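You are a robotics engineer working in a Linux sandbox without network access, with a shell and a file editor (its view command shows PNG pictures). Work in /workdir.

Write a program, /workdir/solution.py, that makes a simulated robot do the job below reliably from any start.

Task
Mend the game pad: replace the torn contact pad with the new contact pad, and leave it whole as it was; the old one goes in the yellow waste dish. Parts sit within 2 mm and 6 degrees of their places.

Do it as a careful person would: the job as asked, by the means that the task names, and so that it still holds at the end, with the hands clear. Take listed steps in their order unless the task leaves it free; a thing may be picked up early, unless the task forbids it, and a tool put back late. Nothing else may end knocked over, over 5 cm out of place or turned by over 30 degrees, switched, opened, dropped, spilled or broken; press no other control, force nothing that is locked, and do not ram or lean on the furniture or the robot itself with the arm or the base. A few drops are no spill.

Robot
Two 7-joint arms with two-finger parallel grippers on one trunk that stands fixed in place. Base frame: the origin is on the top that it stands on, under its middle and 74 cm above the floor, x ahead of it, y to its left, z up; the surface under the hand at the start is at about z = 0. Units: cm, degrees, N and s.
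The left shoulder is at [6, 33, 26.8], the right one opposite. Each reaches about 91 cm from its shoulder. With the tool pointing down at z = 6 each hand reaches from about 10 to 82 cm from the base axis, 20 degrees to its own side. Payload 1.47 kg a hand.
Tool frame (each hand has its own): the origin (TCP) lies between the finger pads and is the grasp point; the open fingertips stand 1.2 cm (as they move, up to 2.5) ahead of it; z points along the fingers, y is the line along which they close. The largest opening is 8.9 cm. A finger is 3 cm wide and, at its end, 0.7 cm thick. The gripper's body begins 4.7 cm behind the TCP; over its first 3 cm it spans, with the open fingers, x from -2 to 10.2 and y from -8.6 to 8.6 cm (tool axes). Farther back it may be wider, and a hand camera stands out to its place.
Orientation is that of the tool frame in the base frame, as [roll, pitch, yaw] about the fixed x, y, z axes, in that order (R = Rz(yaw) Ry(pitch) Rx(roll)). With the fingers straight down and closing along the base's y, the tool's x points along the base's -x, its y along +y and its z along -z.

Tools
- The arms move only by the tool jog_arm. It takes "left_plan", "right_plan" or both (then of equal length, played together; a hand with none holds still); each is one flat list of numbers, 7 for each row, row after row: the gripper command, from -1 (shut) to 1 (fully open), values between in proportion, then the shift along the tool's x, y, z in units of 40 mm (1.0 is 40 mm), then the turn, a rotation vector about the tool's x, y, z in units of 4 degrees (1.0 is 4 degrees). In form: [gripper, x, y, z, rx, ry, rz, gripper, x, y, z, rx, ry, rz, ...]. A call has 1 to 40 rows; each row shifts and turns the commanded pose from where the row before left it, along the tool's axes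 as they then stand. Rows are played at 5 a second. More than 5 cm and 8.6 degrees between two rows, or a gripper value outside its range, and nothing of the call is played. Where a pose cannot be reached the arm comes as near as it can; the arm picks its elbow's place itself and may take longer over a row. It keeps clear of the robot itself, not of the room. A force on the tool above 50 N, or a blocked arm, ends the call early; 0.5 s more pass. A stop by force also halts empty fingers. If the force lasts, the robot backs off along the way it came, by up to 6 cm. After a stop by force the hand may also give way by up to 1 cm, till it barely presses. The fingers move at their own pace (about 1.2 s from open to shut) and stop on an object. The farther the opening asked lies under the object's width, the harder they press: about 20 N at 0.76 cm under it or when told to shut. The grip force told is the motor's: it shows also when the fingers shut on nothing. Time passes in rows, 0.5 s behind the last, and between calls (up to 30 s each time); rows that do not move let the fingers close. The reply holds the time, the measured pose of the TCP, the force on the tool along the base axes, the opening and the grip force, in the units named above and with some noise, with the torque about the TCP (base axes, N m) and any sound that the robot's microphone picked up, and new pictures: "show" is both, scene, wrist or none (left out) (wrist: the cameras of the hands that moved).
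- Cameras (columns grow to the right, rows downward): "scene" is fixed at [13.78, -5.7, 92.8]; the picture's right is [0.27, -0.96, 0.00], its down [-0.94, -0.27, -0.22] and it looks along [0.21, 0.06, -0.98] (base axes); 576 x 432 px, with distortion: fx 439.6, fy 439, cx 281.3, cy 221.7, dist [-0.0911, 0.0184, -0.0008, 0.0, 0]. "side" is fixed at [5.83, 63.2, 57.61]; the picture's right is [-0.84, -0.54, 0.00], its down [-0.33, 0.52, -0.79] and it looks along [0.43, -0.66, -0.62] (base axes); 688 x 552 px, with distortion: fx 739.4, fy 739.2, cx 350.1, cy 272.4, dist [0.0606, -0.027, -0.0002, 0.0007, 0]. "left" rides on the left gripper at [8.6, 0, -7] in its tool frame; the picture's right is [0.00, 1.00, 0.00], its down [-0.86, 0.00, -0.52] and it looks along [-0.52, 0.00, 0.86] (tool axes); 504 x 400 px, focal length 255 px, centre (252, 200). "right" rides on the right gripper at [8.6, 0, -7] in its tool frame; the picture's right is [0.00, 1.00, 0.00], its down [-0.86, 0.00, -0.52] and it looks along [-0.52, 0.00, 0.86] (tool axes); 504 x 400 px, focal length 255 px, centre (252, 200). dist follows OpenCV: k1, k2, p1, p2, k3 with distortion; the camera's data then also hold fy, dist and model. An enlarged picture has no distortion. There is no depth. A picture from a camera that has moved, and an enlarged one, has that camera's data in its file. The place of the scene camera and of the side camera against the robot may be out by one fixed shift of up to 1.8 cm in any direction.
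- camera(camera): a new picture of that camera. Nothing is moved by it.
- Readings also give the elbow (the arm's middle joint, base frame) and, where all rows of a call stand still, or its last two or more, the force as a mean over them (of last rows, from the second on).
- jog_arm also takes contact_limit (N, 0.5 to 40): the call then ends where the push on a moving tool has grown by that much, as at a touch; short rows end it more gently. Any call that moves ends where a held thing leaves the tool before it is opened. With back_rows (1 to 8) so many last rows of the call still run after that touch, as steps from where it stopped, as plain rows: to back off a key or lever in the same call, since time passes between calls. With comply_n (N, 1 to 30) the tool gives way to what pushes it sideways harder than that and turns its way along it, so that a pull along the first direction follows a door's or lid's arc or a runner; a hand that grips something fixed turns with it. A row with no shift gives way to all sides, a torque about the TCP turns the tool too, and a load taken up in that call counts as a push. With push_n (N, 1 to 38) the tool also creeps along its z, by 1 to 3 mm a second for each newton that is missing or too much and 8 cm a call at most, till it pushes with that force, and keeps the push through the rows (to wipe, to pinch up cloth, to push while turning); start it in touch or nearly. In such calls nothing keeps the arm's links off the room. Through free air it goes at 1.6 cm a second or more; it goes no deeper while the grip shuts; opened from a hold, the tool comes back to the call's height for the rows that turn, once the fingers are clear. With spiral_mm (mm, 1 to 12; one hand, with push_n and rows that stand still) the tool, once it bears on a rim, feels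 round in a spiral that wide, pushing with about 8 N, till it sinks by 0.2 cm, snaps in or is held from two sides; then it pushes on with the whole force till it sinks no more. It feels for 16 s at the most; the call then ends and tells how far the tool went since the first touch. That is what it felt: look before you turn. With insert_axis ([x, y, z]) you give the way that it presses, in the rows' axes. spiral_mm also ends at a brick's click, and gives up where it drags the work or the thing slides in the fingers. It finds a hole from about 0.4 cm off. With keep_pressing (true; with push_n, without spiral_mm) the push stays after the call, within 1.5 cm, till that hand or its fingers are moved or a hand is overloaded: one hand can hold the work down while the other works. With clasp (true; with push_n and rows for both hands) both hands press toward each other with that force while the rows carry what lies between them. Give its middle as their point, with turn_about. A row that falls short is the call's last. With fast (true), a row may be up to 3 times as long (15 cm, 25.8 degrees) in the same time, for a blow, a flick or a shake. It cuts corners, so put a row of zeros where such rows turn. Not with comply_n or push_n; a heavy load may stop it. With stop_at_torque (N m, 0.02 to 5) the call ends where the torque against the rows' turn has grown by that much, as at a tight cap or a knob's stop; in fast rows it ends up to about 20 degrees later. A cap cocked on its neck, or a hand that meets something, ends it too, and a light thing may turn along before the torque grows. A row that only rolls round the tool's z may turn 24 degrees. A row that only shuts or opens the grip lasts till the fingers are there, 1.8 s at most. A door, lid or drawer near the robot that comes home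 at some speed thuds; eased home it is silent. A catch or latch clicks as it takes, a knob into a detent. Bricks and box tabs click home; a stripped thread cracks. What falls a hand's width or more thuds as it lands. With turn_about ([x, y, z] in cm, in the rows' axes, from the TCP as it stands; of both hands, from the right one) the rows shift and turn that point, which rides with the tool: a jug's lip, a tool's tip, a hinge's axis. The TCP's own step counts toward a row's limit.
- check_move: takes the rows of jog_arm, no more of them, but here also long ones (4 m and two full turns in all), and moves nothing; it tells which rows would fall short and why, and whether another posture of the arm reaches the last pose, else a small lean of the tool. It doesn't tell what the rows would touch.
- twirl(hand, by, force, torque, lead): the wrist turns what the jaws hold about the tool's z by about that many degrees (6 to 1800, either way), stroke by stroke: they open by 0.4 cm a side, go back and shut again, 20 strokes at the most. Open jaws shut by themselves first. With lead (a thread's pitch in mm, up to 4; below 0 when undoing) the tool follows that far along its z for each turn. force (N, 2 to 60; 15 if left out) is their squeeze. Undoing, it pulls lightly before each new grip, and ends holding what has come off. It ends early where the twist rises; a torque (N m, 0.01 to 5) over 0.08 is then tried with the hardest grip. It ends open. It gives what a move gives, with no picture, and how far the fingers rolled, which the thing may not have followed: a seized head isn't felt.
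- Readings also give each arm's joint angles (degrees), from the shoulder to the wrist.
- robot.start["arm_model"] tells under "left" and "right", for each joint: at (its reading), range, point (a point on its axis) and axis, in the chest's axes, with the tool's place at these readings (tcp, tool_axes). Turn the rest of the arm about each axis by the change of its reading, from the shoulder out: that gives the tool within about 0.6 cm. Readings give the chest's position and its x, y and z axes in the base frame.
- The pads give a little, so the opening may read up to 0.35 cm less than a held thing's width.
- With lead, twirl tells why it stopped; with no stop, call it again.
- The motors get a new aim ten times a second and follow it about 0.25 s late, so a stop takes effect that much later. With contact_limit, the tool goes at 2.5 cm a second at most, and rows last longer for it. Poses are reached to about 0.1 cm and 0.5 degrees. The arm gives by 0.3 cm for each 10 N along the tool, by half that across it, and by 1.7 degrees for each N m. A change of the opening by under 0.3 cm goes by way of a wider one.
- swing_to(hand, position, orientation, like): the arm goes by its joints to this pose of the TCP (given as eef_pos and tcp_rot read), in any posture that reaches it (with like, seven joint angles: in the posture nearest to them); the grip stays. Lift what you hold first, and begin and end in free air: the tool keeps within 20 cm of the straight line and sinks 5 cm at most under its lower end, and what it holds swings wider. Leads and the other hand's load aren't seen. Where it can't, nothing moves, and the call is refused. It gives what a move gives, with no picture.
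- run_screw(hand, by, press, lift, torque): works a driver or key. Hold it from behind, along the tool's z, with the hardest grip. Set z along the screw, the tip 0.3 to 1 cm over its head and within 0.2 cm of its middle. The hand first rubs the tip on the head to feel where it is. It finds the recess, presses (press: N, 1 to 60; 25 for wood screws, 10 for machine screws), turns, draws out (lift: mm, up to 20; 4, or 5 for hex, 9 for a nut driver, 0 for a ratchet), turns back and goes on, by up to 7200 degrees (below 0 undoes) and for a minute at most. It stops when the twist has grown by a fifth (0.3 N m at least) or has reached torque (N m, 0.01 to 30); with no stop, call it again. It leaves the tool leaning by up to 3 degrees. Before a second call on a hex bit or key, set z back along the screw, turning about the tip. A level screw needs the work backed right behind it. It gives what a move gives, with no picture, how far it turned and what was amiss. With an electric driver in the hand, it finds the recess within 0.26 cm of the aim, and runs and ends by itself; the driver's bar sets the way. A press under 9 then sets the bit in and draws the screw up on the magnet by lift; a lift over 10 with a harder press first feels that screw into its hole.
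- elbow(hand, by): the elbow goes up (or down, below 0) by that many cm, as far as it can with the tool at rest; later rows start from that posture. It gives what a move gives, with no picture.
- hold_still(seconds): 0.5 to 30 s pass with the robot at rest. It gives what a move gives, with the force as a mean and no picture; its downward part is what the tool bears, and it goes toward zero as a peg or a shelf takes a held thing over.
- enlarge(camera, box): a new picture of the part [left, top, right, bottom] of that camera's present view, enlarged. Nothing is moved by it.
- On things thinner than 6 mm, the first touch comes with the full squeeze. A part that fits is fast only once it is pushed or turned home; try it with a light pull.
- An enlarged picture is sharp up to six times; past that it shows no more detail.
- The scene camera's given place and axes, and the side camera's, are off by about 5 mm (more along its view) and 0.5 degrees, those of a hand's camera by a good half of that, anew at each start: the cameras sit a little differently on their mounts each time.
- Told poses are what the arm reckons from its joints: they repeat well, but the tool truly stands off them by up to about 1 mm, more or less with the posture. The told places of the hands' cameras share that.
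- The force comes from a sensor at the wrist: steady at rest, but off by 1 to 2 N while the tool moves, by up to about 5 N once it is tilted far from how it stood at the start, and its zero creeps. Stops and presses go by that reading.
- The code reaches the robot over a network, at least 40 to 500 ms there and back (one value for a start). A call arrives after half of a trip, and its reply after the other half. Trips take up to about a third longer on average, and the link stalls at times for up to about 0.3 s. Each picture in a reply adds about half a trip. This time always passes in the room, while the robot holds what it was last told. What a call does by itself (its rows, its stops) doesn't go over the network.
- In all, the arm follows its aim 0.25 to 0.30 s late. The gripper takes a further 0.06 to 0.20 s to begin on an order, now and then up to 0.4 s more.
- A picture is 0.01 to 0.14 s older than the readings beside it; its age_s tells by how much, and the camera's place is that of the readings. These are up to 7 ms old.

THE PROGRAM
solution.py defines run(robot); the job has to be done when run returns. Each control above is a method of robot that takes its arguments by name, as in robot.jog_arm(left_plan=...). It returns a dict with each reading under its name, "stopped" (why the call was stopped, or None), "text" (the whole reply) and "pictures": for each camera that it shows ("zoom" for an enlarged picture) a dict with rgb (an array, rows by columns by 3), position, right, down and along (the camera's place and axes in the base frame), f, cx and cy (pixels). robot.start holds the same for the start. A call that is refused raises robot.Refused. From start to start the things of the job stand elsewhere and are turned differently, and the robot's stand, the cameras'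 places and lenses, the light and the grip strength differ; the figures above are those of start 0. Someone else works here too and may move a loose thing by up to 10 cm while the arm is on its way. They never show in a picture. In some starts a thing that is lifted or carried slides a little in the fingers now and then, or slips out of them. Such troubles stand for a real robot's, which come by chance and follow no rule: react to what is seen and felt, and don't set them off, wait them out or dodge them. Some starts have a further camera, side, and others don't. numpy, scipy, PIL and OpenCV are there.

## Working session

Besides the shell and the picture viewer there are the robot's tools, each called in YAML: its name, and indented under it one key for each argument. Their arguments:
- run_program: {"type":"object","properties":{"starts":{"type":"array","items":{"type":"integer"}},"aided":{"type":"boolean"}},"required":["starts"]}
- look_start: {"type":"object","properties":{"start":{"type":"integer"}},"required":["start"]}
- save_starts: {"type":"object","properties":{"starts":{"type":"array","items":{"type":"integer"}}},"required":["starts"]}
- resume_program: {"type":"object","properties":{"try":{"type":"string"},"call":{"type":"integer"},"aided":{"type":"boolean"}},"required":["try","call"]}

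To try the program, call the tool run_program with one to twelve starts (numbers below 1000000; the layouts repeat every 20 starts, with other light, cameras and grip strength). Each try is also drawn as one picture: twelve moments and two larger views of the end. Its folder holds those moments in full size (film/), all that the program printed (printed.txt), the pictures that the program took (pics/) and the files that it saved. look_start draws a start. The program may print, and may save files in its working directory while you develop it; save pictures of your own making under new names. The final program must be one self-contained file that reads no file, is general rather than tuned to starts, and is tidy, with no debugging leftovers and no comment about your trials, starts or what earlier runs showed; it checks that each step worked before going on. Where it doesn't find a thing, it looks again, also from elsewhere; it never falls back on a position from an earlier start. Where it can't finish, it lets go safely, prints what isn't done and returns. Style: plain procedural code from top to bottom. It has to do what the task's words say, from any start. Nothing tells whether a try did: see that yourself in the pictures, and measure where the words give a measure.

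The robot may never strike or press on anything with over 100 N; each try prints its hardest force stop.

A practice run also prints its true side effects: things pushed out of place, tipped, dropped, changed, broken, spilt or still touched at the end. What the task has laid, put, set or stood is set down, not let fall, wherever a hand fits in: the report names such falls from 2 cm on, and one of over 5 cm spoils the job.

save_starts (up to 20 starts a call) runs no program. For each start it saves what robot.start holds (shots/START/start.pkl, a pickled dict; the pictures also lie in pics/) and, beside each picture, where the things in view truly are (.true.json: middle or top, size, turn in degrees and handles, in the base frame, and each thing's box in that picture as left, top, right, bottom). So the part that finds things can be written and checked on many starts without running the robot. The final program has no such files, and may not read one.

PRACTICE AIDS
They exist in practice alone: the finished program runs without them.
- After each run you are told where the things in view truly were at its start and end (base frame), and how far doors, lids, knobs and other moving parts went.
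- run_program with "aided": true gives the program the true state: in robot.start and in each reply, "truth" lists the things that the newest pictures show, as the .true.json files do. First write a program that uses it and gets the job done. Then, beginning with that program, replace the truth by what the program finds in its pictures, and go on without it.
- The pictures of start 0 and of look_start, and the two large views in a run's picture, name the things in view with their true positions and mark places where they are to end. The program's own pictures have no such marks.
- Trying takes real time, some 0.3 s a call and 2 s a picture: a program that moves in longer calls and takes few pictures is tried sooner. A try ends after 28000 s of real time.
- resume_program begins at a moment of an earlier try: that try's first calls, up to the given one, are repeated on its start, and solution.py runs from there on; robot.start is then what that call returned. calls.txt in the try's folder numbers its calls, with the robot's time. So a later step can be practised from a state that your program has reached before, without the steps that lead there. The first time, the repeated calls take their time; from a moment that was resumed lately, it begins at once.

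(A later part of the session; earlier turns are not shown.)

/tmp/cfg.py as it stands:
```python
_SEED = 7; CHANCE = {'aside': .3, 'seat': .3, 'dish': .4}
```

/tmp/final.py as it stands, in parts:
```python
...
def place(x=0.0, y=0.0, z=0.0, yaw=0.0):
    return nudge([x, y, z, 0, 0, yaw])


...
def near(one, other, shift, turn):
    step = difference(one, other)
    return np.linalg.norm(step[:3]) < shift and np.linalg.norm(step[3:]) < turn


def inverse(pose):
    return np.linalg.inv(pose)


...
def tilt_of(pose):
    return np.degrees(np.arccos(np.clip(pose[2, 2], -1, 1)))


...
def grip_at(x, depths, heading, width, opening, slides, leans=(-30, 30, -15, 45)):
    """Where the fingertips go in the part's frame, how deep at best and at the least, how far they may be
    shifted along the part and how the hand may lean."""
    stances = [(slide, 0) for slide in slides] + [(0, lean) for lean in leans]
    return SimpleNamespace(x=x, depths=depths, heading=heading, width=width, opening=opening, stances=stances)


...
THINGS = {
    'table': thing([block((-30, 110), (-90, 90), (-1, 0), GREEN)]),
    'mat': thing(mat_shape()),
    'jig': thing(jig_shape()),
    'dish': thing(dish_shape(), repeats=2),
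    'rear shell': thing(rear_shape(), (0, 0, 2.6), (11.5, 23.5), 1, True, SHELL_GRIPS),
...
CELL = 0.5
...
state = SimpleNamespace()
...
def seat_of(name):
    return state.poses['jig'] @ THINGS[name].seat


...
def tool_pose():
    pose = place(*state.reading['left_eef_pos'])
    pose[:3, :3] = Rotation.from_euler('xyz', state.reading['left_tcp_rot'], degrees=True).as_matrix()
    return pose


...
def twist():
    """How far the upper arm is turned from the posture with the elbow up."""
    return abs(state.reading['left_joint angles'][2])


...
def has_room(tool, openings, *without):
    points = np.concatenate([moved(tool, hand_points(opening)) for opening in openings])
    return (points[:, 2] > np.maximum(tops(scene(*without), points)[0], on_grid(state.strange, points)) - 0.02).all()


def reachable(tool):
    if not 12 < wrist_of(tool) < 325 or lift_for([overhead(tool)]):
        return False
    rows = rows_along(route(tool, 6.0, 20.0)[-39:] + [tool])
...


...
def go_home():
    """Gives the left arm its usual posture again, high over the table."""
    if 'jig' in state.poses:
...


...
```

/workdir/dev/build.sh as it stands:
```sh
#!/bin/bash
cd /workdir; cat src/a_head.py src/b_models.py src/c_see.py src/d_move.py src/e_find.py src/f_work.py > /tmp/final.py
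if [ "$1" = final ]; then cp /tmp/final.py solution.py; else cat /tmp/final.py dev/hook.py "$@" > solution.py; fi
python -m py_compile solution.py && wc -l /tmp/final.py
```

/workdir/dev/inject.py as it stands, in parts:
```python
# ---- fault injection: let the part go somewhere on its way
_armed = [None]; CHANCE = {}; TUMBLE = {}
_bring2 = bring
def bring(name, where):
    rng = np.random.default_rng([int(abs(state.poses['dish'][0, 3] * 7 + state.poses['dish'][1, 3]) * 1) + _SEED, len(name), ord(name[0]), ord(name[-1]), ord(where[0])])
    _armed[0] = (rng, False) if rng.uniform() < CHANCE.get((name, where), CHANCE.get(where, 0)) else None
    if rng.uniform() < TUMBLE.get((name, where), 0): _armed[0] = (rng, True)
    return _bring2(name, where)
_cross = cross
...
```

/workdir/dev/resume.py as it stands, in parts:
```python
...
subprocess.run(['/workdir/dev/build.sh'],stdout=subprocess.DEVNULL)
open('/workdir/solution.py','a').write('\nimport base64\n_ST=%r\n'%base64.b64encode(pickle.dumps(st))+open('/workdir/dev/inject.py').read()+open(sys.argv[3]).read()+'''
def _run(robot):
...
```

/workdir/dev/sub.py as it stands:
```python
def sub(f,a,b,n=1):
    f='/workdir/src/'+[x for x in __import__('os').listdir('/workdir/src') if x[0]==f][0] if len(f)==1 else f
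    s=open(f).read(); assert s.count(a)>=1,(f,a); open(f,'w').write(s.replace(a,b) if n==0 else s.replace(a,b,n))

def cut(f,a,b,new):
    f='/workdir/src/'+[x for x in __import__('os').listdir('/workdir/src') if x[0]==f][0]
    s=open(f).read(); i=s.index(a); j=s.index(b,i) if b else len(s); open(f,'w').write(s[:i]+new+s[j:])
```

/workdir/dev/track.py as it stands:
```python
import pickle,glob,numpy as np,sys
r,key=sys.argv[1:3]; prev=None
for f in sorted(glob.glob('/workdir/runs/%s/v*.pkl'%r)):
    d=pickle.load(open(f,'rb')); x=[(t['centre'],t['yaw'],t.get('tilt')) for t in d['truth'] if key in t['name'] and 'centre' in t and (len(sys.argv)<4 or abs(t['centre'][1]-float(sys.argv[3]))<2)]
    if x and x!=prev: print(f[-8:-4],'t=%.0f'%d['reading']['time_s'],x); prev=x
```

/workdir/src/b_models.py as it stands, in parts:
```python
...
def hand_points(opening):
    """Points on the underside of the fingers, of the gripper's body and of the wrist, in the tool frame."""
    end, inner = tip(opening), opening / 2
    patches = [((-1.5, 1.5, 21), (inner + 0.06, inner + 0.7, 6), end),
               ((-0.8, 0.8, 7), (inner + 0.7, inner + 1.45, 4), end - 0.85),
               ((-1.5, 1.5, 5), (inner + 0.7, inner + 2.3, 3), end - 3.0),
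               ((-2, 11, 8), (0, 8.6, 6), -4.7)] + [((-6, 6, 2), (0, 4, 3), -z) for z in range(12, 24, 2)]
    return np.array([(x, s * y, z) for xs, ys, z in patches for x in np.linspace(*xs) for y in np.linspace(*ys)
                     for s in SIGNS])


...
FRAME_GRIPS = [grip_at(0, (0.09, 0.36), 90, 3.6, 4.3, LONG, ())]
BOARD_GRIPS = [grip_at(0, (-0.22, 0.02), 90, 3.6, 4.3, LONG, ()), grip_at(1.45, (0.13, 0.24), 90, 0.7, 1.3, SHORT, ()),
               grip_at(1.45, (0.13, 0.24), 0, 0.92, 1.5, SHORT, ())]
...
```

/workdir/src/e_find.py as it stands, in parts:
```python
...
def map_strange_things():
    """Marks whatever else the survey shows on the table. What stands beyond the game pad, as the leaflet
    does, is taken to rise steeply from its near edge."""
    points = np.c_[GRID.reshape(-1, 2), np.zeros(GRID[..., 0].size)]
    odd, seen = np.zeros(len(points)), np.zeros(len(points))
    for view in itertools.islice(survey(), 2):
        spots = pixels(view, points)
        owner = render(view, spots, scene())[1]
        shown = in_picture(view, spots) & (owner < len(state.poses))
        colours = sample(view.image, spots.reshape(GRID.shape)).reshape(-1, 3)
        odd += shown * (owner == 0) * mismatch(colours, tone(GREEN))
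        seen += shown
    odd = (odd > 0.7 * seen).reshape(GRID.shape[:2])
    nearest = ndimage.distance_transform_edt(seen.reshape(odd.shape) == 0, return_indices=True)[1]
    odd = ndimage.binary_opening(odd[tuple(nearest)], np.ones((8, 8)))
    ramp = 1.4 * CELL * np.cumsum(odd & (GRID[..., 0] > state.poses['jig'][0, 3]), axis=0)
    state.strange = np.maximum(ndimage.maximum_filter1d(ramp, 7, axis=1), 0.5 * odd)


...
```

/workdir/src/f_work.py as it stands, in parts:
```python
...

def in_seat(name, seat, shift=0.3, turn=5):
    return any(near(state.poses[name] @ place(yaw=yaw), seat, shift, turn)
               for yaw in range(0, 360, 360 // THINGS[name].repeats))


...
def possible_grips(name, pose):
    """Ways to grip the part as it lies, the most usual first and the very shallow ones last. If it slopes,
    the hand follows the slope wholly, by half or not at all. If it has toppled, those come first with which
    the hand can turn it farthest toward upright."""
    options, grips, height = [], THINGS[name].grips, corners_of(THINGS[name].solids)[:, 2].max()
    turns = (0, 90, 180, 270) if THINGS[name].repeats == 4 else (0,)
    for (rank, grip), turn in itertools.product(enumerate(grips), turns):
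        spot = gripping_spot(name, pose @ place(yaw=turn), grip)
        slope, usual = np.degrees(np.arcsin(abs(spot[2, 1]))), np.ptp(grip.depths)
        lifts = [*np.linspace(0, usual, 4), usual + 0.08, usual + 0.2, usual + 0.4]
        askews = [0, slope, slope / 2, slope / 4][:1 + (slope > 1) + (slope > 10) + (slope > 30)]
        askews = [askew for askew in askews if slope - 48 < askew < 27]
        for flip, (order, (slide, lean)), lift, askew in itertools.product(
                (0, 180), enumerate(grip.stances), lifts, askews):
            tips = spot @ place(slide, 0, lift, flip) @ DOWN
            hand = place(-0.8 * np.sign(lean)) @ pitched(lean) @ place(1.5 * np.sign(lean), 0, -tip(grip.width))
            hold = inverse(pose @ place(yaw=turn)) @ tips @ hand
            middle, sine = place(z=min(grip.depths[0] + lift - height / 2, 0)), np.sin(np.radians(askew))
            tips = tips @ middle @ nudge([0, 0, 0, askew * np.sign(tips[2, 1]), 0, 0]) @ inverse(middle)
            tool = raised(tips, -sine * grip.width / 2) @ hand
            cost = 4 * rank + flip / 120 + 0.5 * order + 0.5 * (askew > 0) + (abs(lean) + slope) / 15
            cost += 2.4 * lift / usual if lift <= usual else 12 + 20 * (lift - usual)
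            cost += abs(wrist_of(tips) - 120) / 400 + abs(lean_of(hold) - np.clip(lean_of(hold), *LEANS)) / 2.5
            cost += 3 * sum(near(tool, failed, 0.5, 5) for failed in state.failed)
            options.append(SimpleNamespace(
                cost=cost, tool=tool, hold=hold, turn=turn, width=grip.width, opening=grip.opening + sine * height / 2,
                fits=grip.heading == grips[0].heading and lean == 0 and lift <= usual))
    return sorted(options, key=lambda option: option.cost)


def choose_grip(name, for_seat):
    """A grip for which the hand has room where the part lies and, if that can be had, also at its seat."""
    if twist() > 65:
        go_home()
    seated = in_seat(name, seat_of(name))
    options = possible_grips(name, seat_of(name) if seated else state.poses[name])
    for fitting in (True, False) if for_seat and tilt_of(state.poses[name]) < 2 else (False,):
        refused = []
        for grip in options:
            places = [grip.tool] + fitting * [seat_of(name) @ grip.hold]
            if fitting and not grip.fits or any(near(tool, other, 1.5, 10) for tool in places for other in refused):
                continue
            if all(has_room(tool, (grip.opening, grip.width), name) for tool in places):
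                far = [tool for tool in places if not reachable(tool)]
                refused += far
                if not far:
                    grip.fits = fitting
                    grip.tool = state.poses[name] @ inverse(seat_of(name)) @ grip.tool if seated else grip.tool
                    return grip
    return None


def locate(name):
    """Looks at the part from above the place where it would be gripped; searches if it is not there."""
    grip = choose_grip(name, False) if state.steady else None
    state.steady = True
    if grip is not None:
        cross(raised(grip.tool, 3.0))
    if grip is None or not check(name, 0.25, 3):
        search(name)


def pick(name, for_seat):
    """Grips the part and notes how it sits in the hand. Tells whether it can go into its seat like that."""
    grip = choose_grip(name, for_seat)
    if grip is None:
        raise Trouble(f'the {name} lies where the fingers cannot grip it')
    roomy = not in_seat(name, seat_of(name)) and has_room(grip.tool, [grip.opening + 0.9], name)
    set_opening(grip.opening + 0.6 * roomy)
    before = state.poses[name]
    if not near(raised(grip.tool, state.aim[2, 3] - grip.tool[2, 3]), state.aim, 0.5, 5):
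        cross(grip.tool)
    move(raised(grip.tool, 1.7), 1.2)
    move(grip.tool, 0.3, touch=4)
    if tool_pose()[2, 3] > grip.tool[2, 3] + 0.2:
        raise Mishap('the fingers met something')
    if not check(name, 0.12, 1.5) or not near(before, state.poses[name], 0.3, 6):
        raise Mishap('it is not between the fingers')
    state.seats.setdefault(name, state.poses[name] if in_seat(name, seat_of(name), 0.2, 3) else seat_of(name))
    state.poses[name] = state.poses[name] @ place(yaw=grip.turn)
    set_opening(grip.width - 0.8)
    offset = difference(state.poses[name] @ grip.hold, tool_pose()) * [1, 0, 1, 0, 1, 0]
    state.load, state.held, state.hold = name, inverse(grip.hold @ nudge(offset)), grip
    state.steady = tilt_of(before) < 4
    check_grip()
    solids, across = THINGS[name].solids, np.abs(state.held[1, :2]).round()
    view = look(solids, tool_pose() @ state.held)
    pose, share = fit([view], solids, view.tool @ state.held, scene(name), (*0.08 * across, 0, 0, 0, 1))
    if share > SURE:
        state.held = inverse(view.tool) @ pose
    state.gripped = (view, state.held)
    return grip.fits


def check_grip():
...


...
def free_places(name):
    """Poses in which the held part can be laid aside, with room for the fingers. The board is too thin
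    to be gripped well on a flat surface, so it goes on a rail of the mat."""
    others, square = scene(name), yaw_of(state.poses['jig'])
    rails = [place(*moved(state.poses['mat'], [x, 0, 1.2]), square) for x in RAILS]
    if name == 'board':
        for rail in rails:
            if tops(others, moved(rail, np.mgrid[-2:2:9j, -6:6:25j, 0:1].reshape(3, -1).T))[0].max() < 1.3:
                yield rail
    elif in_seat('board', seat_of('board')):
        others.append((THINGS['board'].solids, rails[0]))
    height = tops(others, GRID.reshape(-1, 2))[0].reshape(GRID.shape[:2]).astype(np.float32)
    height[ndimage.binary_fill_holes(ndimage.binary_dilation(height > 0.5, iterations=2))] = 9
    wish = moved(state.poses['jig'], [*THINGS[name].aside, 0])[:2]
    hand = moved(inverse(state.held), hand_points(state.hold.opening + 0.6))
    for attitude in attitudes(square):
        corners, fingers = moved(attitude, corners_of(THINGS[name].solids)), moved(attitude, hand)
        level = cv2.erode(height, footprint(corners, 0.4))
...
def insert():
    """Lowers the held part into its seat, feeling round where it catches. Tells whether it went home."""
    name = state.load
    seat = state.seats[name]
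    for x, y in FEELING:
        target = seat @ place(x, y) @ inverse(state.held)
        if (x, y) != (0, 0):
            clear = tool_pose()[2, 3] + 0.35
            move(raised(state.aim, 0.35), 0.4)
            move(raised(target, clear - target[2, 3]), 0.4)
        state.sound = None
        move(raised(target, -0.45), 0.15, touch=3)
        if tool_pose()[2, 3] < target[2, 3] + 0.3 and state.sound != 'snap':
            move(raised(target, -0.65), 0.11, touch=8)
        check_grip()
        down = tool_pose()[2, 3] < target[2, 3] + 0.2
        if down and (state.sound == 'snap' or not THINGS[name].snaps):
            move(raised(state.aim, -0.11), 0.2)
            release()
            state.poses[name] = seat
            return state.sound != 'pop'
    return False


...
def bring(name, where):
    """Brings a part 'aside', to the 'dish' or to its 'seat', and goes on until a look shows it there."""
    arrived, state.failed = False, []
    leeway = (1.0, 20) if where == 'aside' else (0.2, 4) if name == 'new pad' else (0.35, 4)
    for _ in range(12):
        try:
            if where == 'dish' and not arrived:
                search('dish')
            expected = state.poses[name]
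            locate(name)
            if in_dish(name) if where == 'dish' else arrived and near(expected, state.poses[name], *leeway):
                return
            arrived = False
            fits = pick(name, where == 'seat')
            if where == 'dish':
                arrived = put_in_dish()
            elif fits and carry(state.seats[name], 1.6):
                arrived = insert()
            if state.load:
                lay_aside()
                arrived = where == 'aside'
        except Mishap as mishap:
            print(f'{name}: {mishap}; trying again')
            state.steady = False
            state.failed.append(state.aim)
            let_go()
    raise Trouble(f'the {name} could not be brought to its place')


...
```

```bash
cd /workdir && sed -n '/bring right key seat/,/found v140/p' runs/037_start47/log.txt | grep -v "fit v1[34][09]" | cut -c1-120 | head -50; sed -n '/found v145/,/bring left key aside/p' runs/037_start49/log.txt | cut -c1-120; python dev/track.py 037_start49 "inner frame" | tail -8
```

```text
bring right key seat t=706 j3=51
  fit v133 right key share 0.90 (39.54 -5.43 -0.00 y0.1 t0.0) [0.04 -0.03 0.00 | 0.0 0.0 0.0]  
  pick right key True t=709 j3=38
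    grip c0 w2.4 l-0 r-0 h0
    move t=714 touch 4 ok off 0.00 -0.05 -0.06 F [0.5, -0.3, -0.2] o 3.72  
    fit v134 right key share 0.92 (39.48 -5.41 -0.00 y0.1 t0.0) [-0.06 0.01 0.00 | -0.0 0.0 -0.0]  
    fit v135 right key share 0.91 (39.48 -5.46 -0.01 y0.1 t0.1) [-0.00 -0.03 -0.00 | 0.0 0.0 -0.0]  
    -> True o=2.40 g=18 F=[0.2, -0.1, -0.2] tool (41.45 -5.47 2.93 y0.1 t0.1)
  carry (34.16 -2.82 2.20 y0.0 t0.0) t=715 j3=34
    kept_in_hand t=720 j3=18
      like v136 0.92 max 0.92 at 0.00
      -> True
    -> True
  insert t=721 j3=18
    move t=724 touch 3 STOP off 0.09 0.06 1.11 F [0.4, -0.3, 0.7] o 2.4  
    move t=727 touch 3 STOP off 0.05 0.00 1.11 F [0.2, -0.3, 0.6] o 2.4  
    move t=732 touch 3 STOP off 0.03 -0.04 0.73 F [3.0, -0.8, -1.2] o 2.4 HEARD: SNAP 
    move t=732 touch None ok off -0.05 0.04 0.06 F [3.8, -0.1, -1.6] o 2.4 HEARD: POP 
    move t=735 touch 3 STOP off -0.04 -0.12 0.71 F [0.6, -0.4, 0.7] o 2.4 HEARD: SNAP 
    move t=736 touch None ok off -0.06 0.15 0.01 F [0.4, -0.1, -0.5] o 2.4 HEARD: POP 
    move t=738 touch 3 STOP off -0.04 0.10 0.69 F [-0.4, 0.3, -0.6] o 2.4 HEARD: SNAP 
    move t=739 touch None ok off 0.07 -0.05 0.10 F [0.2, -0.2, -0.4] o 2.4 HEARD: POP 
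    move t=741 touch 3 STOP off -0.00 -0.08 1.09 F [0.4, 0.2, 1.4] o 2.4  
    move t=746 touch 3 STOP off 0.14 -0.02 0.69 F [3.0, -1.2, -0.6] o 2.4 HEARD: SNAP 
    move t=746 touch None ok off -0.08 0.04 0.01 F [3.5, 0.0, -1.1] o 2.4 HEARD: POP, POP 
    move t=749 touch 3 STOP off -0.00 -0.05 1.09 F [0.5, 0.0, 0.7] o 2.4  
    move t=754 touch 3 STOP off 0.03 0.13 0.73 F [1.3, 1.3, -0.4] o 2.4 HEARD: SNAP 
    move t=754 touch None ok off -0.12 -0.15 0.05 F [0.3, 0.1, -0.3] o 2.4 HEARD: POP 
    move t=756 touch 3 STOP off 0.04 -0.02 0.99 F [0.7, -0.4, 1.0] o 2.4  
    move t=760 touch 3 STOP off 0.05 -0.01 1.09 F [0.3, 0.0, 0.4] o 2.4  
    -> False
  lay_aside t=760 j3=19
    carry (39.50 -5.50 -0.00 y-0.1 t0.0) t=760 j3=19
      kept_in_hand t=762 j3=18
        like v137 -0.02 max 0.85 at 0.35
        -> False
      -> False
    move t=764 touch 4 ok off -0.08 -0.04 0.03 F [0.5, 0.0, -0.2] o 2.4  
    move t=766 touch 3 STOP off -0.06 -0.00 0.49 F [0.1, -0.3, 0.1] o 2.4  
  search right key t=770 j3=19
    fit v138 right key share 0.82 (39.47 -5.45 -0.00 y0.3 t0.0) [-0.03 0.05 0.00 | -0.0 0.0 0.4]  
  found v140 (39.44 -5.48 -0.00 y-1.5 t0.0) 0
bring right key seat t=1108 j3=52
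  fit v199 right key share 0.90 (39.49 -5.55 -0.00 y-0.2 t0.0) [-0.03 -0.04 0.00 | 0.0 0.0 0.0]  
  pick right key True t=1112 j3=10
    grip c0 w2.4 l-0 r-0 h0
    move t=1117 touch 4 ok off -0.07 0.01 0.06 F [0.3, 0.0, -0.1] o 3.72  
    fit v200 right key share 0.93 (39.52 -5.52 -0.00 y-0.1 t0.0) [0.03 0.03 -0.00 | 0.0 0.0 0.1]  
    fit v201 right key share 0.22 (39.56 -5.55 -0.02 y-0.3 t0.0) [-0.00 -0.03 0.00 | -0.0 -0.0 0.1]  LOW
    -> True o=2.40 g=18 F=[0.5, -0.2, 0.1] tool (41.33 -5.56 3.07 y-0.4 t0.1)
  found v145 (39.45 12.32 -0.00 y0.2 t0.0) 0
  pick left key True t=802 j3=40
    grip c0 w2.4 l0 r-0 h0
    move t=814 touch 4 ok off 0.03 0.00 0.02 F [-0.8, -0.6, 0.4] o 3.71  
    fit v146 left key share 0.94 (39.55 12.34 -0.00 y0.6 t0.0) [0.10 0.03 -0.00 | 0.0 0.0 0.4]  
    fit v147 left key share 0.94 (39.54 12.38 -0.02 y0.7 t0.1) [-0.00 0.06 0.00 | -0.0 -0.0 0.4]  
    -> True o=2.40 g=24 F=[-0.5, 0.0, 0.5] tool (41.36 12.34 2.98 y0.3 t0.1)
  carry (34.22 9.87 2.20 y0.2 t0.0) t=817 j3=44
    kept_in_hand t=820 j3=57
      like v148 0.91 max 0.91 at 0.00
      -> True
    -> True
  insert t=821 j3=57
    move t=823 touch 3 STOP off 0.07 -0.01 1.25 F [-0.4, 0.1, 0.2] o 2.4 HEARD: POP 
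    move t=828 touch 3 STOP off -0.10 0.01 0.48 F [-0.4, -0.4, 0.3] o 2.4 HEARD: SNAP 
    -> True
  fit v149 left key share 0.98 (34.22 9.85 2.20 y0.1 t0.0) [0.01 -0.02 0.00 | 0.0 0.0 -0.1]  
PRINT A part has come loose; taking the left key off again
bring left key aside t=833 j3=57
v117 t=625 [([18.5, 8.0, 0.3], -90.0, 0)]
v118 t=628 [([32.1, 6.1, 4.9], -90.0, 0)]
v119 t=637 [([32.0, 6.0, 3.4], -90.0, 0)]
v183 t=1009 [([18.6, 8.1, 5.0], -90.0, 1)]
v184 t=1016 [([18.5, 8.0, 0.3], -90.0, 0)]
v187 t=1025 [([18.5, 8.0, 0.4], -90.0, 0)]
v188 t=1028 [([32.1, 6.1, 5.0], -90.0, 0)]
v189 t=1038 [([32.0, 6.0, 3.4], -90.0, 0)]
```

```bash
cd /workdir && ls runs/037_start49/film/; sed -n '/found v215/,/found v218/p' runs/037_start49/log.txt | grep -v "fit v" | cut -c1-140
```

```text
00_0s.png
01_47s.png
02_97s.png
03_155s.png
04_247s.png
05_385s.png
06_530s.png
07_690s.png
08_855s.png
09_1053s.png
10_1297s.png
11_1525s.png
  found v215 (43.14 16.29 1.18 y5.1 t89.1) 91
  pick left key True t=1178 j3=31
    grip c16 w2.4 l30 r-2 h-61
    move t=1194 touch 4 STOP off 0.02 -0.01 1.31 F [-0.6, -0.7, 0.1] o 3.68  
  PRINT left key: the fingers met something; trying again
  search left key t=1195 j3=25
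  found v218 (43.15 16.29 1.20 y5.1 t89.2) 91
```

```bash
cd /workdir && cat dev/ins.py | head -30; python dev/ins.py 2 030 031 032 033 034 035 036 037 | cut -c1-150
```

```text
import sys,glob,re,numpy as np
# per insertion: tries, posture at take-out and at put-back, measured seat after vs. recorded, in-hand corrections
likes=[]
for d in sorted(sum([glob.glob('/workdir/runs/%s*'%a) for a in sys.argv[2:]],[])):
    L=[l.strip() for l in open(d+'/log.txt')]; j0={}; cur=None; first={}
    for i,s in enumerate(L):
        if s.startswith('bring'): cur=re.sub(r' (aside|seat|dish) t=.*','',s[6:])
        if s.startswith('pick'): j0.setdefault(cur,s.split('j3=')[1])
        if s.startswith('-> ') and ' o=' in s: hand=L[i-1]; first.setdefault(cur,hand)
        if s.startswith('like'): likes.append(float(s.split()[2]))
        if s.startswith('insert'):
            k=i+1; n=0
            while not L[k].startswith('->'): n+='touch 3' in L[k]; k+=1
            br=lambda t:re.search(r'\[(.*?) \|',t)[1] if '[' in t else ''
            if n>=int(sys.argv[1]): print(d[-11:],'%-11s'%cur,n,L[k][3:4],'j3',j0[cur],s.split('j3=')[1],'| hand0',br(first[cur]),'| hand',re.search(r'share (\S+)',hand)[1],br(hand),'| after',br(L[k+1]))
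print(np.round(np.sort(likes)[:24],2))
030_start40 left key    11 F j3 -18 -25 | hand0 -0.01 -0.01 -0.00 | hand 0.61 0.27 0.00 0.00 | after 
030_start41 right key   3 T j3 -6 -14 | hand0 -0.08 0.07 -0.00 | hand 0.92 -0.03 0.06 0.00 | after -0.03 0.01 0.00
030_start41 left key    3 T j3 -12 -15 | hand0 -0.09 0.06 -0.00 | hand 0.95 -0.02 0.06 -0.00 | after -0.03 -0.02 0.00
030_start41 rear shell  3 T j3 -5 -3 | hand0 -0.08 -0.05 -0.00 | hand 0.91 -0.08 -0.01 -0.00 | after 0.00 0.01 0.00
030_start43 cell        3 T j3 12 17 | hand0 -0.01 -0.04 0.00 | hand 0.99 -0.01 -0.01 0.00 | after -0.03 -0.01 0.00
030_start45 board       11 F j3 -78 -104 | hand0 -0.04 -0.07 -0.00 | hand 0.84 -0.04 -0.06 -0.00 | after 
030_start45 board       11 T j3 -78 -100 | hand0 -0.04 -0.07 -0.00 | hand 0.79 -0.04 0.00 -0.00 | after 0.06 -0.13 0.00
030_start45 left key    5 T j3 -34 -70 | hand0 -0.03 0.04 -0.00 | hand 0.31 0.06 0.04 0.00 | after -0.03 -0.00 0.00
030_start45 left key    3 T j3 -34 -69 | hand0 -0.03 0.04 -0.00 | hand 0.30 0.10 0.04 0.00 | after 0.01 0.01 0.00
030_start47 board       2 T j3 -19 -38 | hand0 -0.01 0.02 -0.00 | hand 0.84 0.00 0.03 0.00 | after 0.03 -0.10 0.00
030_start49 cell        5 T j3 0 -16 | hand0 -0.04 0.01 0.00 | hand 0.99 -0.05 0.06 0.00 | after -0.01 -0.04 0.00
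030_start49 rear shell  3 T j3 -4 -9 | hand0 -0.05 0.10 0.00 | hand 0.93 -0.07 0.04 0.00 | after 0.02 0.00 0.00
030_start50 left key    3 T j3 -6 -4 | hand0 0.02 0.02 0.00 | hand 0.92 -0.01 0.02 -0.00 | after -0.03 -0.01 0.00
030_start50 rear shell  2 T j3 -12 9 | hand0 -0.03 -0.00 -0.00 | hand 0.94 -0.05 0.04 -0.00 | after -0.03 -0.04 0.00
030_start51 rear shell  3 T j3 -24 -22 | hand0 -0.09 -0.03 0.00 | hand 0.94 -0.11 -0.01 0.00 | after 0.01 -0.01 0.00
033_start44 right key   5 T j3 52 1 | hand0 -0.00 0.02 0.00 | hand 0.62 0.00 0.01 0.00 | after -0.01 0.03 0.00
034_start43 right motor 2 T j3 -86 -87 | hand0 -0.00 0.03 0.00 | hand 0.98 -0.00 0.03 0.00 | after 0.20 0.00 0.00
034_start43 right motor 2 T j3 -86 -87 | hand0 -0.00 0.03 0.00 | hand 0.76 0.00 0.03 0.00 | after 0.20 -0.03 0.00
034_start43 right motor 2 T j3 -86 -87 | hand0 -0.00 0.03 0.00 | hand 0.84 -0.00 0.03 0.00 | after 0.22 -0.01 0.00
034_start43 right motor 2 T j3 -86 -88 | hand0 -0.00 0.03 0.00 | hand 0.75 -0.00 0.03 0.00 | after 0.20 0.02 0.00
034_start43 left motor  2 T j3 -78 -82 | hand0 -0.00 0.03 0.00 | hand 0.98 -0.00 0.03 -0.00 | after 0.20 -0.01 0.00
/035_start0 left key    4 T j3 41 3 | hand0 0.00 0.01 0.00 | hand 0.70 0.00 0.01 0.00 | after -0.01 -0.00 0.00
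/035_start1 frame       2 T j3 19 4 | hand0 -0.00 -0.00 0.00 | hand 0.80 -0.01 0.00 -0.00 | after -0.03 -0.01 0.00
035_start45 frame       2 T j3 11 6 | hand0 -0.04 -0.00 -0.00 | hand 0.80 -0.04 0.00 -0.00 | after -0.02 0.02 0.00
036_start49 left motor  4 T j3 19 7 | hand0 0.00 0.06 0.00 | hand 0.98 0.00 0.06 -0.00 | after 0.24 0.05 0.00
037_start41 board       3 T j3 -21 -5 | hand0 -0.08 0.00 0.00 | hand 0.84 -0.07 0.00 0.00 | after 0.03 0.03 0.00
037_start47 right key   11 F j3 33 18 | hand0 -0.00 -0.03 -0.00 | hand 0.91 -0.00 -0.03 -0.00 | after 
037_start49 left motor  6 T j3 -7 27 | hand0 0.00 0.05 0.00 | hand 0.99 0.00 0.06 0.00 | after 0.21 0.04 0.00
037_start49 right key   3 T j3 -8 35 | hand0 -0.00 0.07 -0.00 | hand 0.94 -0.00 0.06 0.00 | after -0.04 -0.01 0.00
037_start49 left key    2 T j3 -10 57 | hand0 -0.00 0.06 0.00 | hand 0.94 -0.00 0.06 0.00 | after 0.01 -0.02 0.00
037_start49 left motor  2 T j3 -7 14 | hand0 0.00 0.05 0.00 | hand 0.99 -0.00 0.06 0.00 | after 0.19 0.04 0.00
[-0.11 -0.08 -0.03 -0.02 -0.01  0.05  0.05  0.09  0.12  0.12  0.14  0.14
  0.19  0.26  0.27  0.29  0.3   0.3   0.31  0.31  0.31  0.33  0.34  0.34]
```

View /workdir/runs/037_start49/film/10_1297s.png

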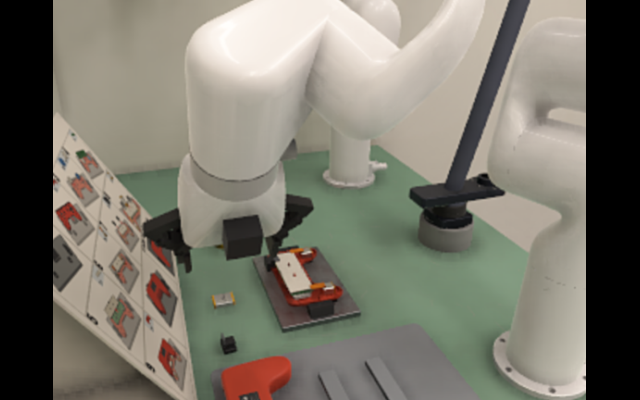

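```bash
cd /workdir && cat > /tmp/ed.py <<'EOF'
exec(open('/workdir/dev/sub.py').read())
sub('b', "[((-6, 6, 2), (0, 4, 3), -z) for z in range(12, 24, 2)]", "[((-7, 7, 2), (0, 4, 3), -z) for z in range(9, 26, 2)]")
sub('e', "ramp = 1.4 * CELL", "ramp = 1.55 * CELL")
sub('b', "grip_at(0, (-0.22, 0.02), 90", "grip_at(0, (-0.22, -0.06), 90")
sub('f', "def in_seat(name, seat, shift=0.3, turn=5):\n    return any(near(state.poses[name] @ place(yaw=yaw), seat, shift, turn)",
         "def in_seat(name):\n    return any(near(state.poses[name] @ place(yaw=yaw), seat_of(name), 0.35, 4)")
sub('f', "in_seat(name, seat_of(name), 0.2, 3)", "in_seat(name)")
sub('f', "in_seat(name, seat_of(name))", "in_seat(name)", 0)
sub('f', "in_seat('board', seat_of('board'))", "in_seat('board')")
sub('f', "            cost += 3 * sum(near(tool, failed, 0.5, 5) for failed in state.failed)\n",
         "            cost += 2 * sum(int(near(tool, failed, 0.3, 5)) + near(tool, failed, 3, 10) for failed in state.failed)\n")
sub('f', "    return sorted(options, key=lambda option: option.cost)\n", "    return options\n")
sub('f', '''    """Ways to grip the part as it lies, the most usual first and the very shallow ones last. If it slopes,
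    the hand follows the slope wholly, by half or not at all. If it has toppled, those come first with which
    the hand can turn it farthest toward upright."""''', '''    """Ways to grip the part as it lies; the usual ones cost least and the very shallow ones most. If it slopes,
    the hand follows the slope wholly, in part or not at all. If it has toppled, those cost least with which
    the hand can turn it farthest toward upright."""''')
cut('f', 'def choose_grip(', 'def locate(', '''def choose_grip(name, for_seat):
    """A grip for which the hand has room where the part lies and, if that can be had, also at its seat."""
    if twist() > 65:
        go_home()
    pose = seat_of(name) if in_seat(name) else state.poses[name]
    grips, refused = possible_grips(name, pose), []
    options = [(grip, False) for grip in grips]
    if for_seat and tilt_of(state.poses[name]) < 2:
        options += [(grip, True) for grip in grips if grip.fits]
    for grip, fitting in sorted(options, key=lambda option: option[0].cost - 8 * option[1]):
        places = [grip.tool] + fitting * [seat_of(name) @ grip.hold]
        if any(near(tool, other, 1.5, 10) for tool in places for other in refused):
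            continue
        if all(has_room(tool, (grip.opening, grip.width), name) for tool in places):
            far = [tool for tool in places if not reachable(tool)]
            refused += far
            if not far:
                grip.fits, grip.tool = fitting, state.poses[name] @ inverse(pose) @ grip.tool
                return grip
    return None


''')
sub('f', "    roomy = not", "    state.failed.append(grip.tool)\n    roomy = not")
sub('f', "    check_grip()\n    solids, across", "    check_grip()\n    state.failed.pop()\n    solids, across")
sub('f', "            state.failed.append(state.aim)\n", "")
sub('f', '''        down = tool_pose()[2, 3] < target[2, 3] + 0.2
        if down and (state.sound == 'snap' or not THINGS[name].snaps):
''', '''        left = tool_pose()[2, 3] - target[2, 3]
        if state.sound == 'snap' and left < 0.7 if THINGS[name].snaps else left < 0.2:
''')
EOF
python /tmp/ed.py; sed -n '/^def insert/,/^def put_in_dish/p' src/f_work.py; echo "_SEED = 11; CHANCE = {'aside': .25, 'seat': .25, 'dish': .3}; CHANCE.update({(k, w): .6 for k in ('left key', 'right key') for w in ('aside', 'seat')})" > /tmp/cfg.py && python - <<'EOF'
exec(open('/workdir/dev/sub.py').read())
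sub('/workdir/dev/inject.py', "_armed = [None];", "_done = set(); _armed = [None];")
sub('/workdir/dev/inject.py', "    return _bring2(name, where)", "    if (name, where) in _done: _armed[0] = None\n    _done.add((name, where))\n    return _bring2(name, where)")
EOF
dev/build.sh dev/inject.py /tmp/cfg.py
```

```text
def insert():
    """Lowers the held part into its seat, feeling round where it catches. Tells whether it went home."""
    name = state.load
    seat = state.seats[name]
    for x, y in FEELING:
        target = seat @ place(x, y) @ inverse(state.held)
        if (x, y) != (0, 0):
            clear = tool_pose()[2, 3] + 0.35
            move(raised(state.aim, 0.35), 0.4)
            move(raised(target, clear - target[2, 3]), 0.4)
        state.sound = None
        move(raised(target, -0.45), 0.15, touch=3)
        if tool_pose()[2, 3] < target[2, 3] + 0.3 and state.sound != 'snap':
            move(raised(target, -0.65), 0.11, touch=8)
        check_grip()
        left = tool_pose()[2, 3] - target[2, 3]
        if state.sound == 'snap' and left < 0.7 if THINGS[name].snaps else left < 0.2:
            move(raised(state.aim, -0.11), 0.2)
            release()
            state.poses[name] = seat
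            return state.sound != 'pop'
    return False


def put_in_dish():
1344 /tmp/final.py
```

run_program:
  starts: [40,42,46,48,49,53]
  aided: true

```text
start 40: the program ran to its end; ended at 896 s after 722 calls; force stops 0; side effects: none; picture: runs/038_start40/film.png
truly, at the start (base frame, cm): new contact pad middle [50.4, -9.7, 0.3], turned -86.0 degrees; game pad front shell middle [35.2, 6.0, 2.9], turned -90.0 degrees; shoulder key middle [39.1, 9.8, 3.1], turned -90.0 degrees; shoulder key middle [39.1, 2.2, 3.1], turned -90.0 degrees; game pad rear shell middle [35.2, 6.0, 3.7], turned -90.0 degrees; yellow waste dish top [30.5, -11.3, 0.4], turned 22.0 degrees; parts mat middle [37.2, 29.5, 0.6], turned -90.0 degrees; game pad leaflet middle [63.6, 6.0, 13.3], turned -90.0 degrees; waste dish middle [30.5, -11.3, 1.2], turned 22.0 degrees
truly, at the end (base frame, cm): new contact pad middle [36.9, 10.4, 2.5], turned -90.0 degrees; game pad board middle [36.9, 6.1, 3.1], turned -90.0 degrees; game pad front shell middle [35.2, 6.0, 2.9], turned -90.0 degrees; inner frame middle [37.0, 6.0, 3.4], turned -90.0 degrees; rumble motor middle [33.8, 11.3, 3.0], turned -90.0 degrees; shoulder key middle [39.1, 9.8, 3.1], turned -90.0 degrees; shoulder key middle [39.1, 2.2, 3.1], turned -90.0 degrees; pouch cell middle [37.0, 6.0, 4.0], turned -90.0 degrees; game pad rear shell middle [35.2, 6.0, 3.7], turned -90.0 degrees; torn contact pad middle [30.3, -11.5, 0.7], turned -158.0 degrees; yellow waste dish top [30.5, -11.3, 0.4], turned 22.0 degrees; waste dish middle [30.5, -11.3, 1.2], turned 22.0 degrees; game pad leaflet middle [63.6, 6.0, 13.3], turned -90.0 degrees; parts mat middle [37.2, 29.5, 0.6], turned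 -90.0 degrees
rear shell: injected drop; trying again
right key: injected drop; trying again
right key: it is not between the fingers; trying again
right key: the fingers met something; trying again
right key: it is not between the fingers; trying again
new pad: injected drop; trying again
frame: injected drop; trying again
cell: injected drop; trying again
rear shell: injected drop; trying again
The new contact pad is in, the game pad is closed and the torn pad lies in the dish.

start 42: the program ran to its end; ended at 920 s after 760 calls; force stops 0; side effects: none; picture: runs/038_start42/film.png
truly, at the start (base frame, cm): new contact pad middle [38.5, 0.3, 0.3], turned 86.0 degrees; game pad front shell middle [25.2, 6.0, 2.9], turned -90.0 degrees; shoulder key middle [29.1, 9.8, 3.1], turned -90.0 degrees; shoulder key middle [29.1, 2.2, 3.1], turned -90.0 degrees; game pad rear shell middle [25.2, 6.0, 3.7], turned -90.0 degrees; yellow waste dish top [23.0, -10.9, 0.4], turned -161.0 degrees; game pad leaflet middle [53.6, 6.0, 13.3], turned -90.0 degrees; parts mat middle [27.2, 29.5, 0.6], turned -90.0 degrees; waste dish middle [23.0, -10.9, 1.2], turned -161.0 degrees
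truly, at the end (base frame, cm): new contact pad middle [26.9, 10.4, 2.5], turned 90.0 degrees; arrow key rubber middle [27.0, 1.6, 2.5], turned -90.0 degrees; game pad front shell middle [25.2, 6.0, 2.9], turned -90.0 degrees; inner frame middle [27.0, 6.0, 3.4], turned -90.0 degrees; rumble motor middle [23.8, 11.3, 3.0], turned -90.0 degrees; rumble motor middle [23.8, 0.7, 3.0], turned -90.0 degrees; shoulder key middle [29.1, 9.8, 3.1], turned -90.0 degrees; shoulder key middle [29.1, 2.2, 3.1], turned -91.0 degrees; game pad rear shell middle [25.2, 6.0, 3.7], turned -90.0 degrees; torn contact pad middle [22.9, -11.1, 0.7], turned -161.0 degrees; yellow waste dish top [23.0, -10.9, 0.4], turned -161.0 degrees; waste dish middle [23.0, -10.9, 1.2], turned -161.0 degrees; game pad leaflet middle [53.6, 6.0, 13.3], turned -90.0 degrees; parts mat middle [27.2, 29.5, 0.6], turned -90.0 degrees
cell: injected drop; trying again
left motor: injected drop; trying again
torn pad: injected drop; trying again
right key: injected drop; trying again
cell: it slipped out of the fingers; trying again
rear shell: injected drop; trying again
A part has come loose; taking the rear shell off again
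A part has come loose; taking the cell off again
A part has come loose; taking the left key off again
The new contact pad is in, the game pad is closed and the torn pad lies in the dish.

start 46: the program ran to its end; ended at 603 s after 518 calls; force stops 0; side effects: none; picture: runs/038_start46/film.png
truly, at the start (base frame, cm): new contact pad middle [45.7, -14.5, 0.3], turned -103.0 degrees; game pad front shell middle [35.2, 6.0, 2.9], turned -90.0 degrees; shoulder key middle [39.1, 9.8, 3.1], turned -90.0 degrees; shoulder key middle [39.1, 2.2, 3.1], turned -90.0 degrees; game pad rear shell middle [35.2, 6.0, 3.7], turned -90.0 degrees; yellow waste dish top [34.8, -13.6, 0.4], turned 83.0 degrees; waste dish middle [34.8, -13.6, 1.2], turned 83.0 degrees; parts mat middle [37.2, 29.5, 0.6], turned -90.0 degrees; game pad leaflet middle [63.6, 6.0, 13.3], turned -90.0 degrees
truly, at the end (base frame, cm): new contact pad middle [37.0, 10.4, 2.5], turned -89.0 degrees; game pad front shell middle [35.2, 6.0, 2.9], turned -90.0 degrees; shoulder key middle [39.1, 9.8, 3.1], turned -90.0 degrees; shoulder key middle [39.1, 2.2, 3.1], turned -89.0 degrees; game pad rear shell middle [35.2, 6.0, 3.7], turned -90.0 degrees; torn contact pad middle [35.0, -13.8, 0.7], turned -96.0 degrees; yellow waste dish top [34.8, -13.6, 0.4], turned 83.0 degrees; waste dish middle [34.8, -13.6, 1.2], turned 83.0 degrees; game pad leaflet middle [63.6, 6.0, 13.3], turned -90.0 degrees; parts mat middle [37.2, 29.5, 0.6], turned -90.0 degrees
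left motor: injected drop; trying again
right key: injected drop; trying again
rear shell: injected drop; trying again
The new contact pad is in, the game pad is closed and the torn pad lies in the dish.

start 48: the program ran to its end; ended at 846 s after 518 calls; force stops 0; side effects: none; picture: runs/038_start48/film.png
truly, at the start (base frame, cm): new contact pad middle [34.5, -4.9, 0.3], turned 127.0 degrees; game pad front shell middle [30.2, 11.0, 2.9], turned -90.0 degrees; shoulder key middle [34.1, 14.8, 3.1], turned -90.0 degrees; shoulder key middle [34.1, 7.2, 3.1], turned -90.0 degrees; game pad rear shell middle [30.2, 11.0, 3.7], turned -90.0 degrees; yellow waste dish top [26.7, -18.0, 0.4], turned -90.0 degrees; parts mat middle [32.2, 34.5, 0.6], turned -90.0 degrees; game pad leaflet middle [58.6, 11.0, 13.3], turned -90.0 degrees; waste dish middle [26.7, -18.0, 1.2], turned -90.0 degrees
truly, at the end (base frame, cm): new contact pad middle [32.0, 15.4, 2.5], turned -180.0 degrees; game pad front shell middle [30.2, 11.0, 2.9], turned -90.0 degrees; shoulder key middle [34.1, 14.8, 3.1], turned -91.0 degrees; shoulder key middle [34.1, 7.2, 3.1], turned -90.0 degrees; game pad rear shell middle [30.2, 11.0, 3.7], turned -90.0 degrees; torn contact pad middle [26.9, -18.2, 0.7], turned -90.0 degrees; yellow waste dish top [26.7, -18.0, 0.4], turned -90.0 degrees; game pad leaflet middle [58.6, 11.0, 13.3], turned -90.0 degrees; parts mat middle [32.2, 34.5, 0.6], turned -90.0 degrees; waste dish middle [26.7, -18.0, 1.2], turned -90.0 degrees
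left key: injected drop; trying again
right key: injected drop; trying again
board: injected drop; trying again
left key: injected drop; trying again
The new contact pad is in, the game pad is closed and the torn pad lies in the dish.

start 49: the program ran to its end; ended at 970 s after 741 calls; force stops 0; side effects: none; picture: runs/038_start49/film.png
truly, at the start (base frame, cm): new contact pad middle [26.8, -17.3, 0.3], turned 91.0 degrees; game pad front shell middle [30.2, 6.0, 2.9], turned -90.0 degrees; shoulder key middle [34.1, 9.8, 3.1], turned -90.0 degrees; shoulder key middle [34.1, 2.2, 3.1], turned -90.0 degrees; game pad rear shell middle [30.2, 6.0, 3.7], turned -90.0 degrees; yellow waste dish top [39.7, -16.1, 0.4], turned -61.0 degrees; game pad leaflet middle [58.6, 6.0, 13.3], turned -90.0 degrees; parts mat middle [32.2, 29.5, 0.6], turned -90.0 degrees; waste dish middle [39.7, -16.1, 1.2], turned -61.0 degrees
truly, at the end (base frame, cm): new contact pad middle [32.0, 10.4, 2.5], turned -180.0 degrees; game pad front shell middle [30.2, 6.0, 2.9], turned -90.0 degrees; shoulder key middle [34.1, 9.8, 3.1], turned -89.0 degrees; shoulder key middle [34.1, 2.2, 3.1], turned -90.0 degrees; game pad rear shell middle [30.2, 6.0, 3.7], turned -90.0 degrees; torn contact pad middle [39.5, -16.3, 0.7], turned -151.0 degrees; yellow waste dish top [39.7, -16.1, 0.4], turned -61.0 degrees; game pad leaflet middle [58.6, 6.0, 13.3], turned -90.0 degrees; waste dish middle [39.7, -16.1, 1.2], turned -61.0 degrees; parts mat middle [32.2, 29.5, 0.6], turned -90.0 degrees
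left key: injected drop; trying again
right key: injected drop; trying again
right motor: injected drop; trying again
frame: injected drop; trying again
board: injected drop; trying again
new pad: injected drop; trying again
board: injected drop; trying again
left key: injected drop; trying again
cell: injected drop; trying again
The new contact pad is in, the game pad is closed and the torn pad lies in the dish.

start 53: the program ran to its end; ended at 997 s after 721 calls; force stops 0; side effects: none; picture: runs/038_start53/film.png
truly, at the start (base frame, cm): new contact pad middle [29.7, -6.9, 0.3], turned -118.0 degrees; game pad front shell middle [30.1, 11.0, 2.9], turned -90.0 degrees; shoulder key middle [34.1, 14.8, 3.1], turned -90.0 degrees; shoulder key middle [34.1, 7.2, 3.1], turned -90.0 degrees; game pad rear shell middle [30.1, 11.0, 3.7], turned -90.0 degrees; yellow waste dish top [26.7, -18.0, 0.4], turned -90.0 degrees; game pad leaflet middle [58.6, 11.0, 13.3], turned -90.0 degrees; waste dish middle [26.7, -18.0, 1.2], turned -90.0 degrees; parts mat middle [32.2, 34.5, 0.6], turned -90.0 degrees
truly, at the end (base frame, cm): new contact pad middle [32.0, 15.4, 2.5], turned -90.0 degrees; game pad board middle [32.0, 11.1, 3.1], turned -90.0 degrees; game pad front shell middle [30.1, 11.0, 2.9], turned -90.0 degrees; inner frame middle [32.0, 11.0, 3.4], turned -90.0 degrees; rumble motor middle [28.8, 16.3, 3.0], turned -90.0 degrees; rumble motor middle [28.8, 5.7, 3.0], turned -91.0 degrees; shoulder key middle [34.1, 14.8, 3.1], turned -90.0 degrees; shoulder key middle [34.1, 7.2, 3.1], turned -90.0 degrees; pouch cell middle [32.0, 11.0, 4.0], turned -90.0 degrees; game pad rear shell middle [30.1, 11.0, 3.7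], turned -90.0 degrees; torn contact pad middle [26.8, -18.1, 0.7], turned -89.0 degrees; yellow waste dish top [26.7, -18.0, 0.4], turned -90.0 degrees; game pad leaflet middle [58.6, 11.0, 13.3], turned -90.0 degrees; parts mat middle [32.2, 34.5, 0.6], turned -90.0 degrees; waste dish middle [26.7, -18.0, 1.2], turned -90.0 degrees
left key: injected drop; trying again
right key: injected drop; trying again
board: injected drop; trying again
right motor: injected drop; trying again
right key: injected drop; trying again
left key: injected drop; trying again
left key: it is not between the fingers; trying again
rear shell: injected drop; trying again
The new contact pad is in, the game pad is closed and the torn pad lies in the dish.
```

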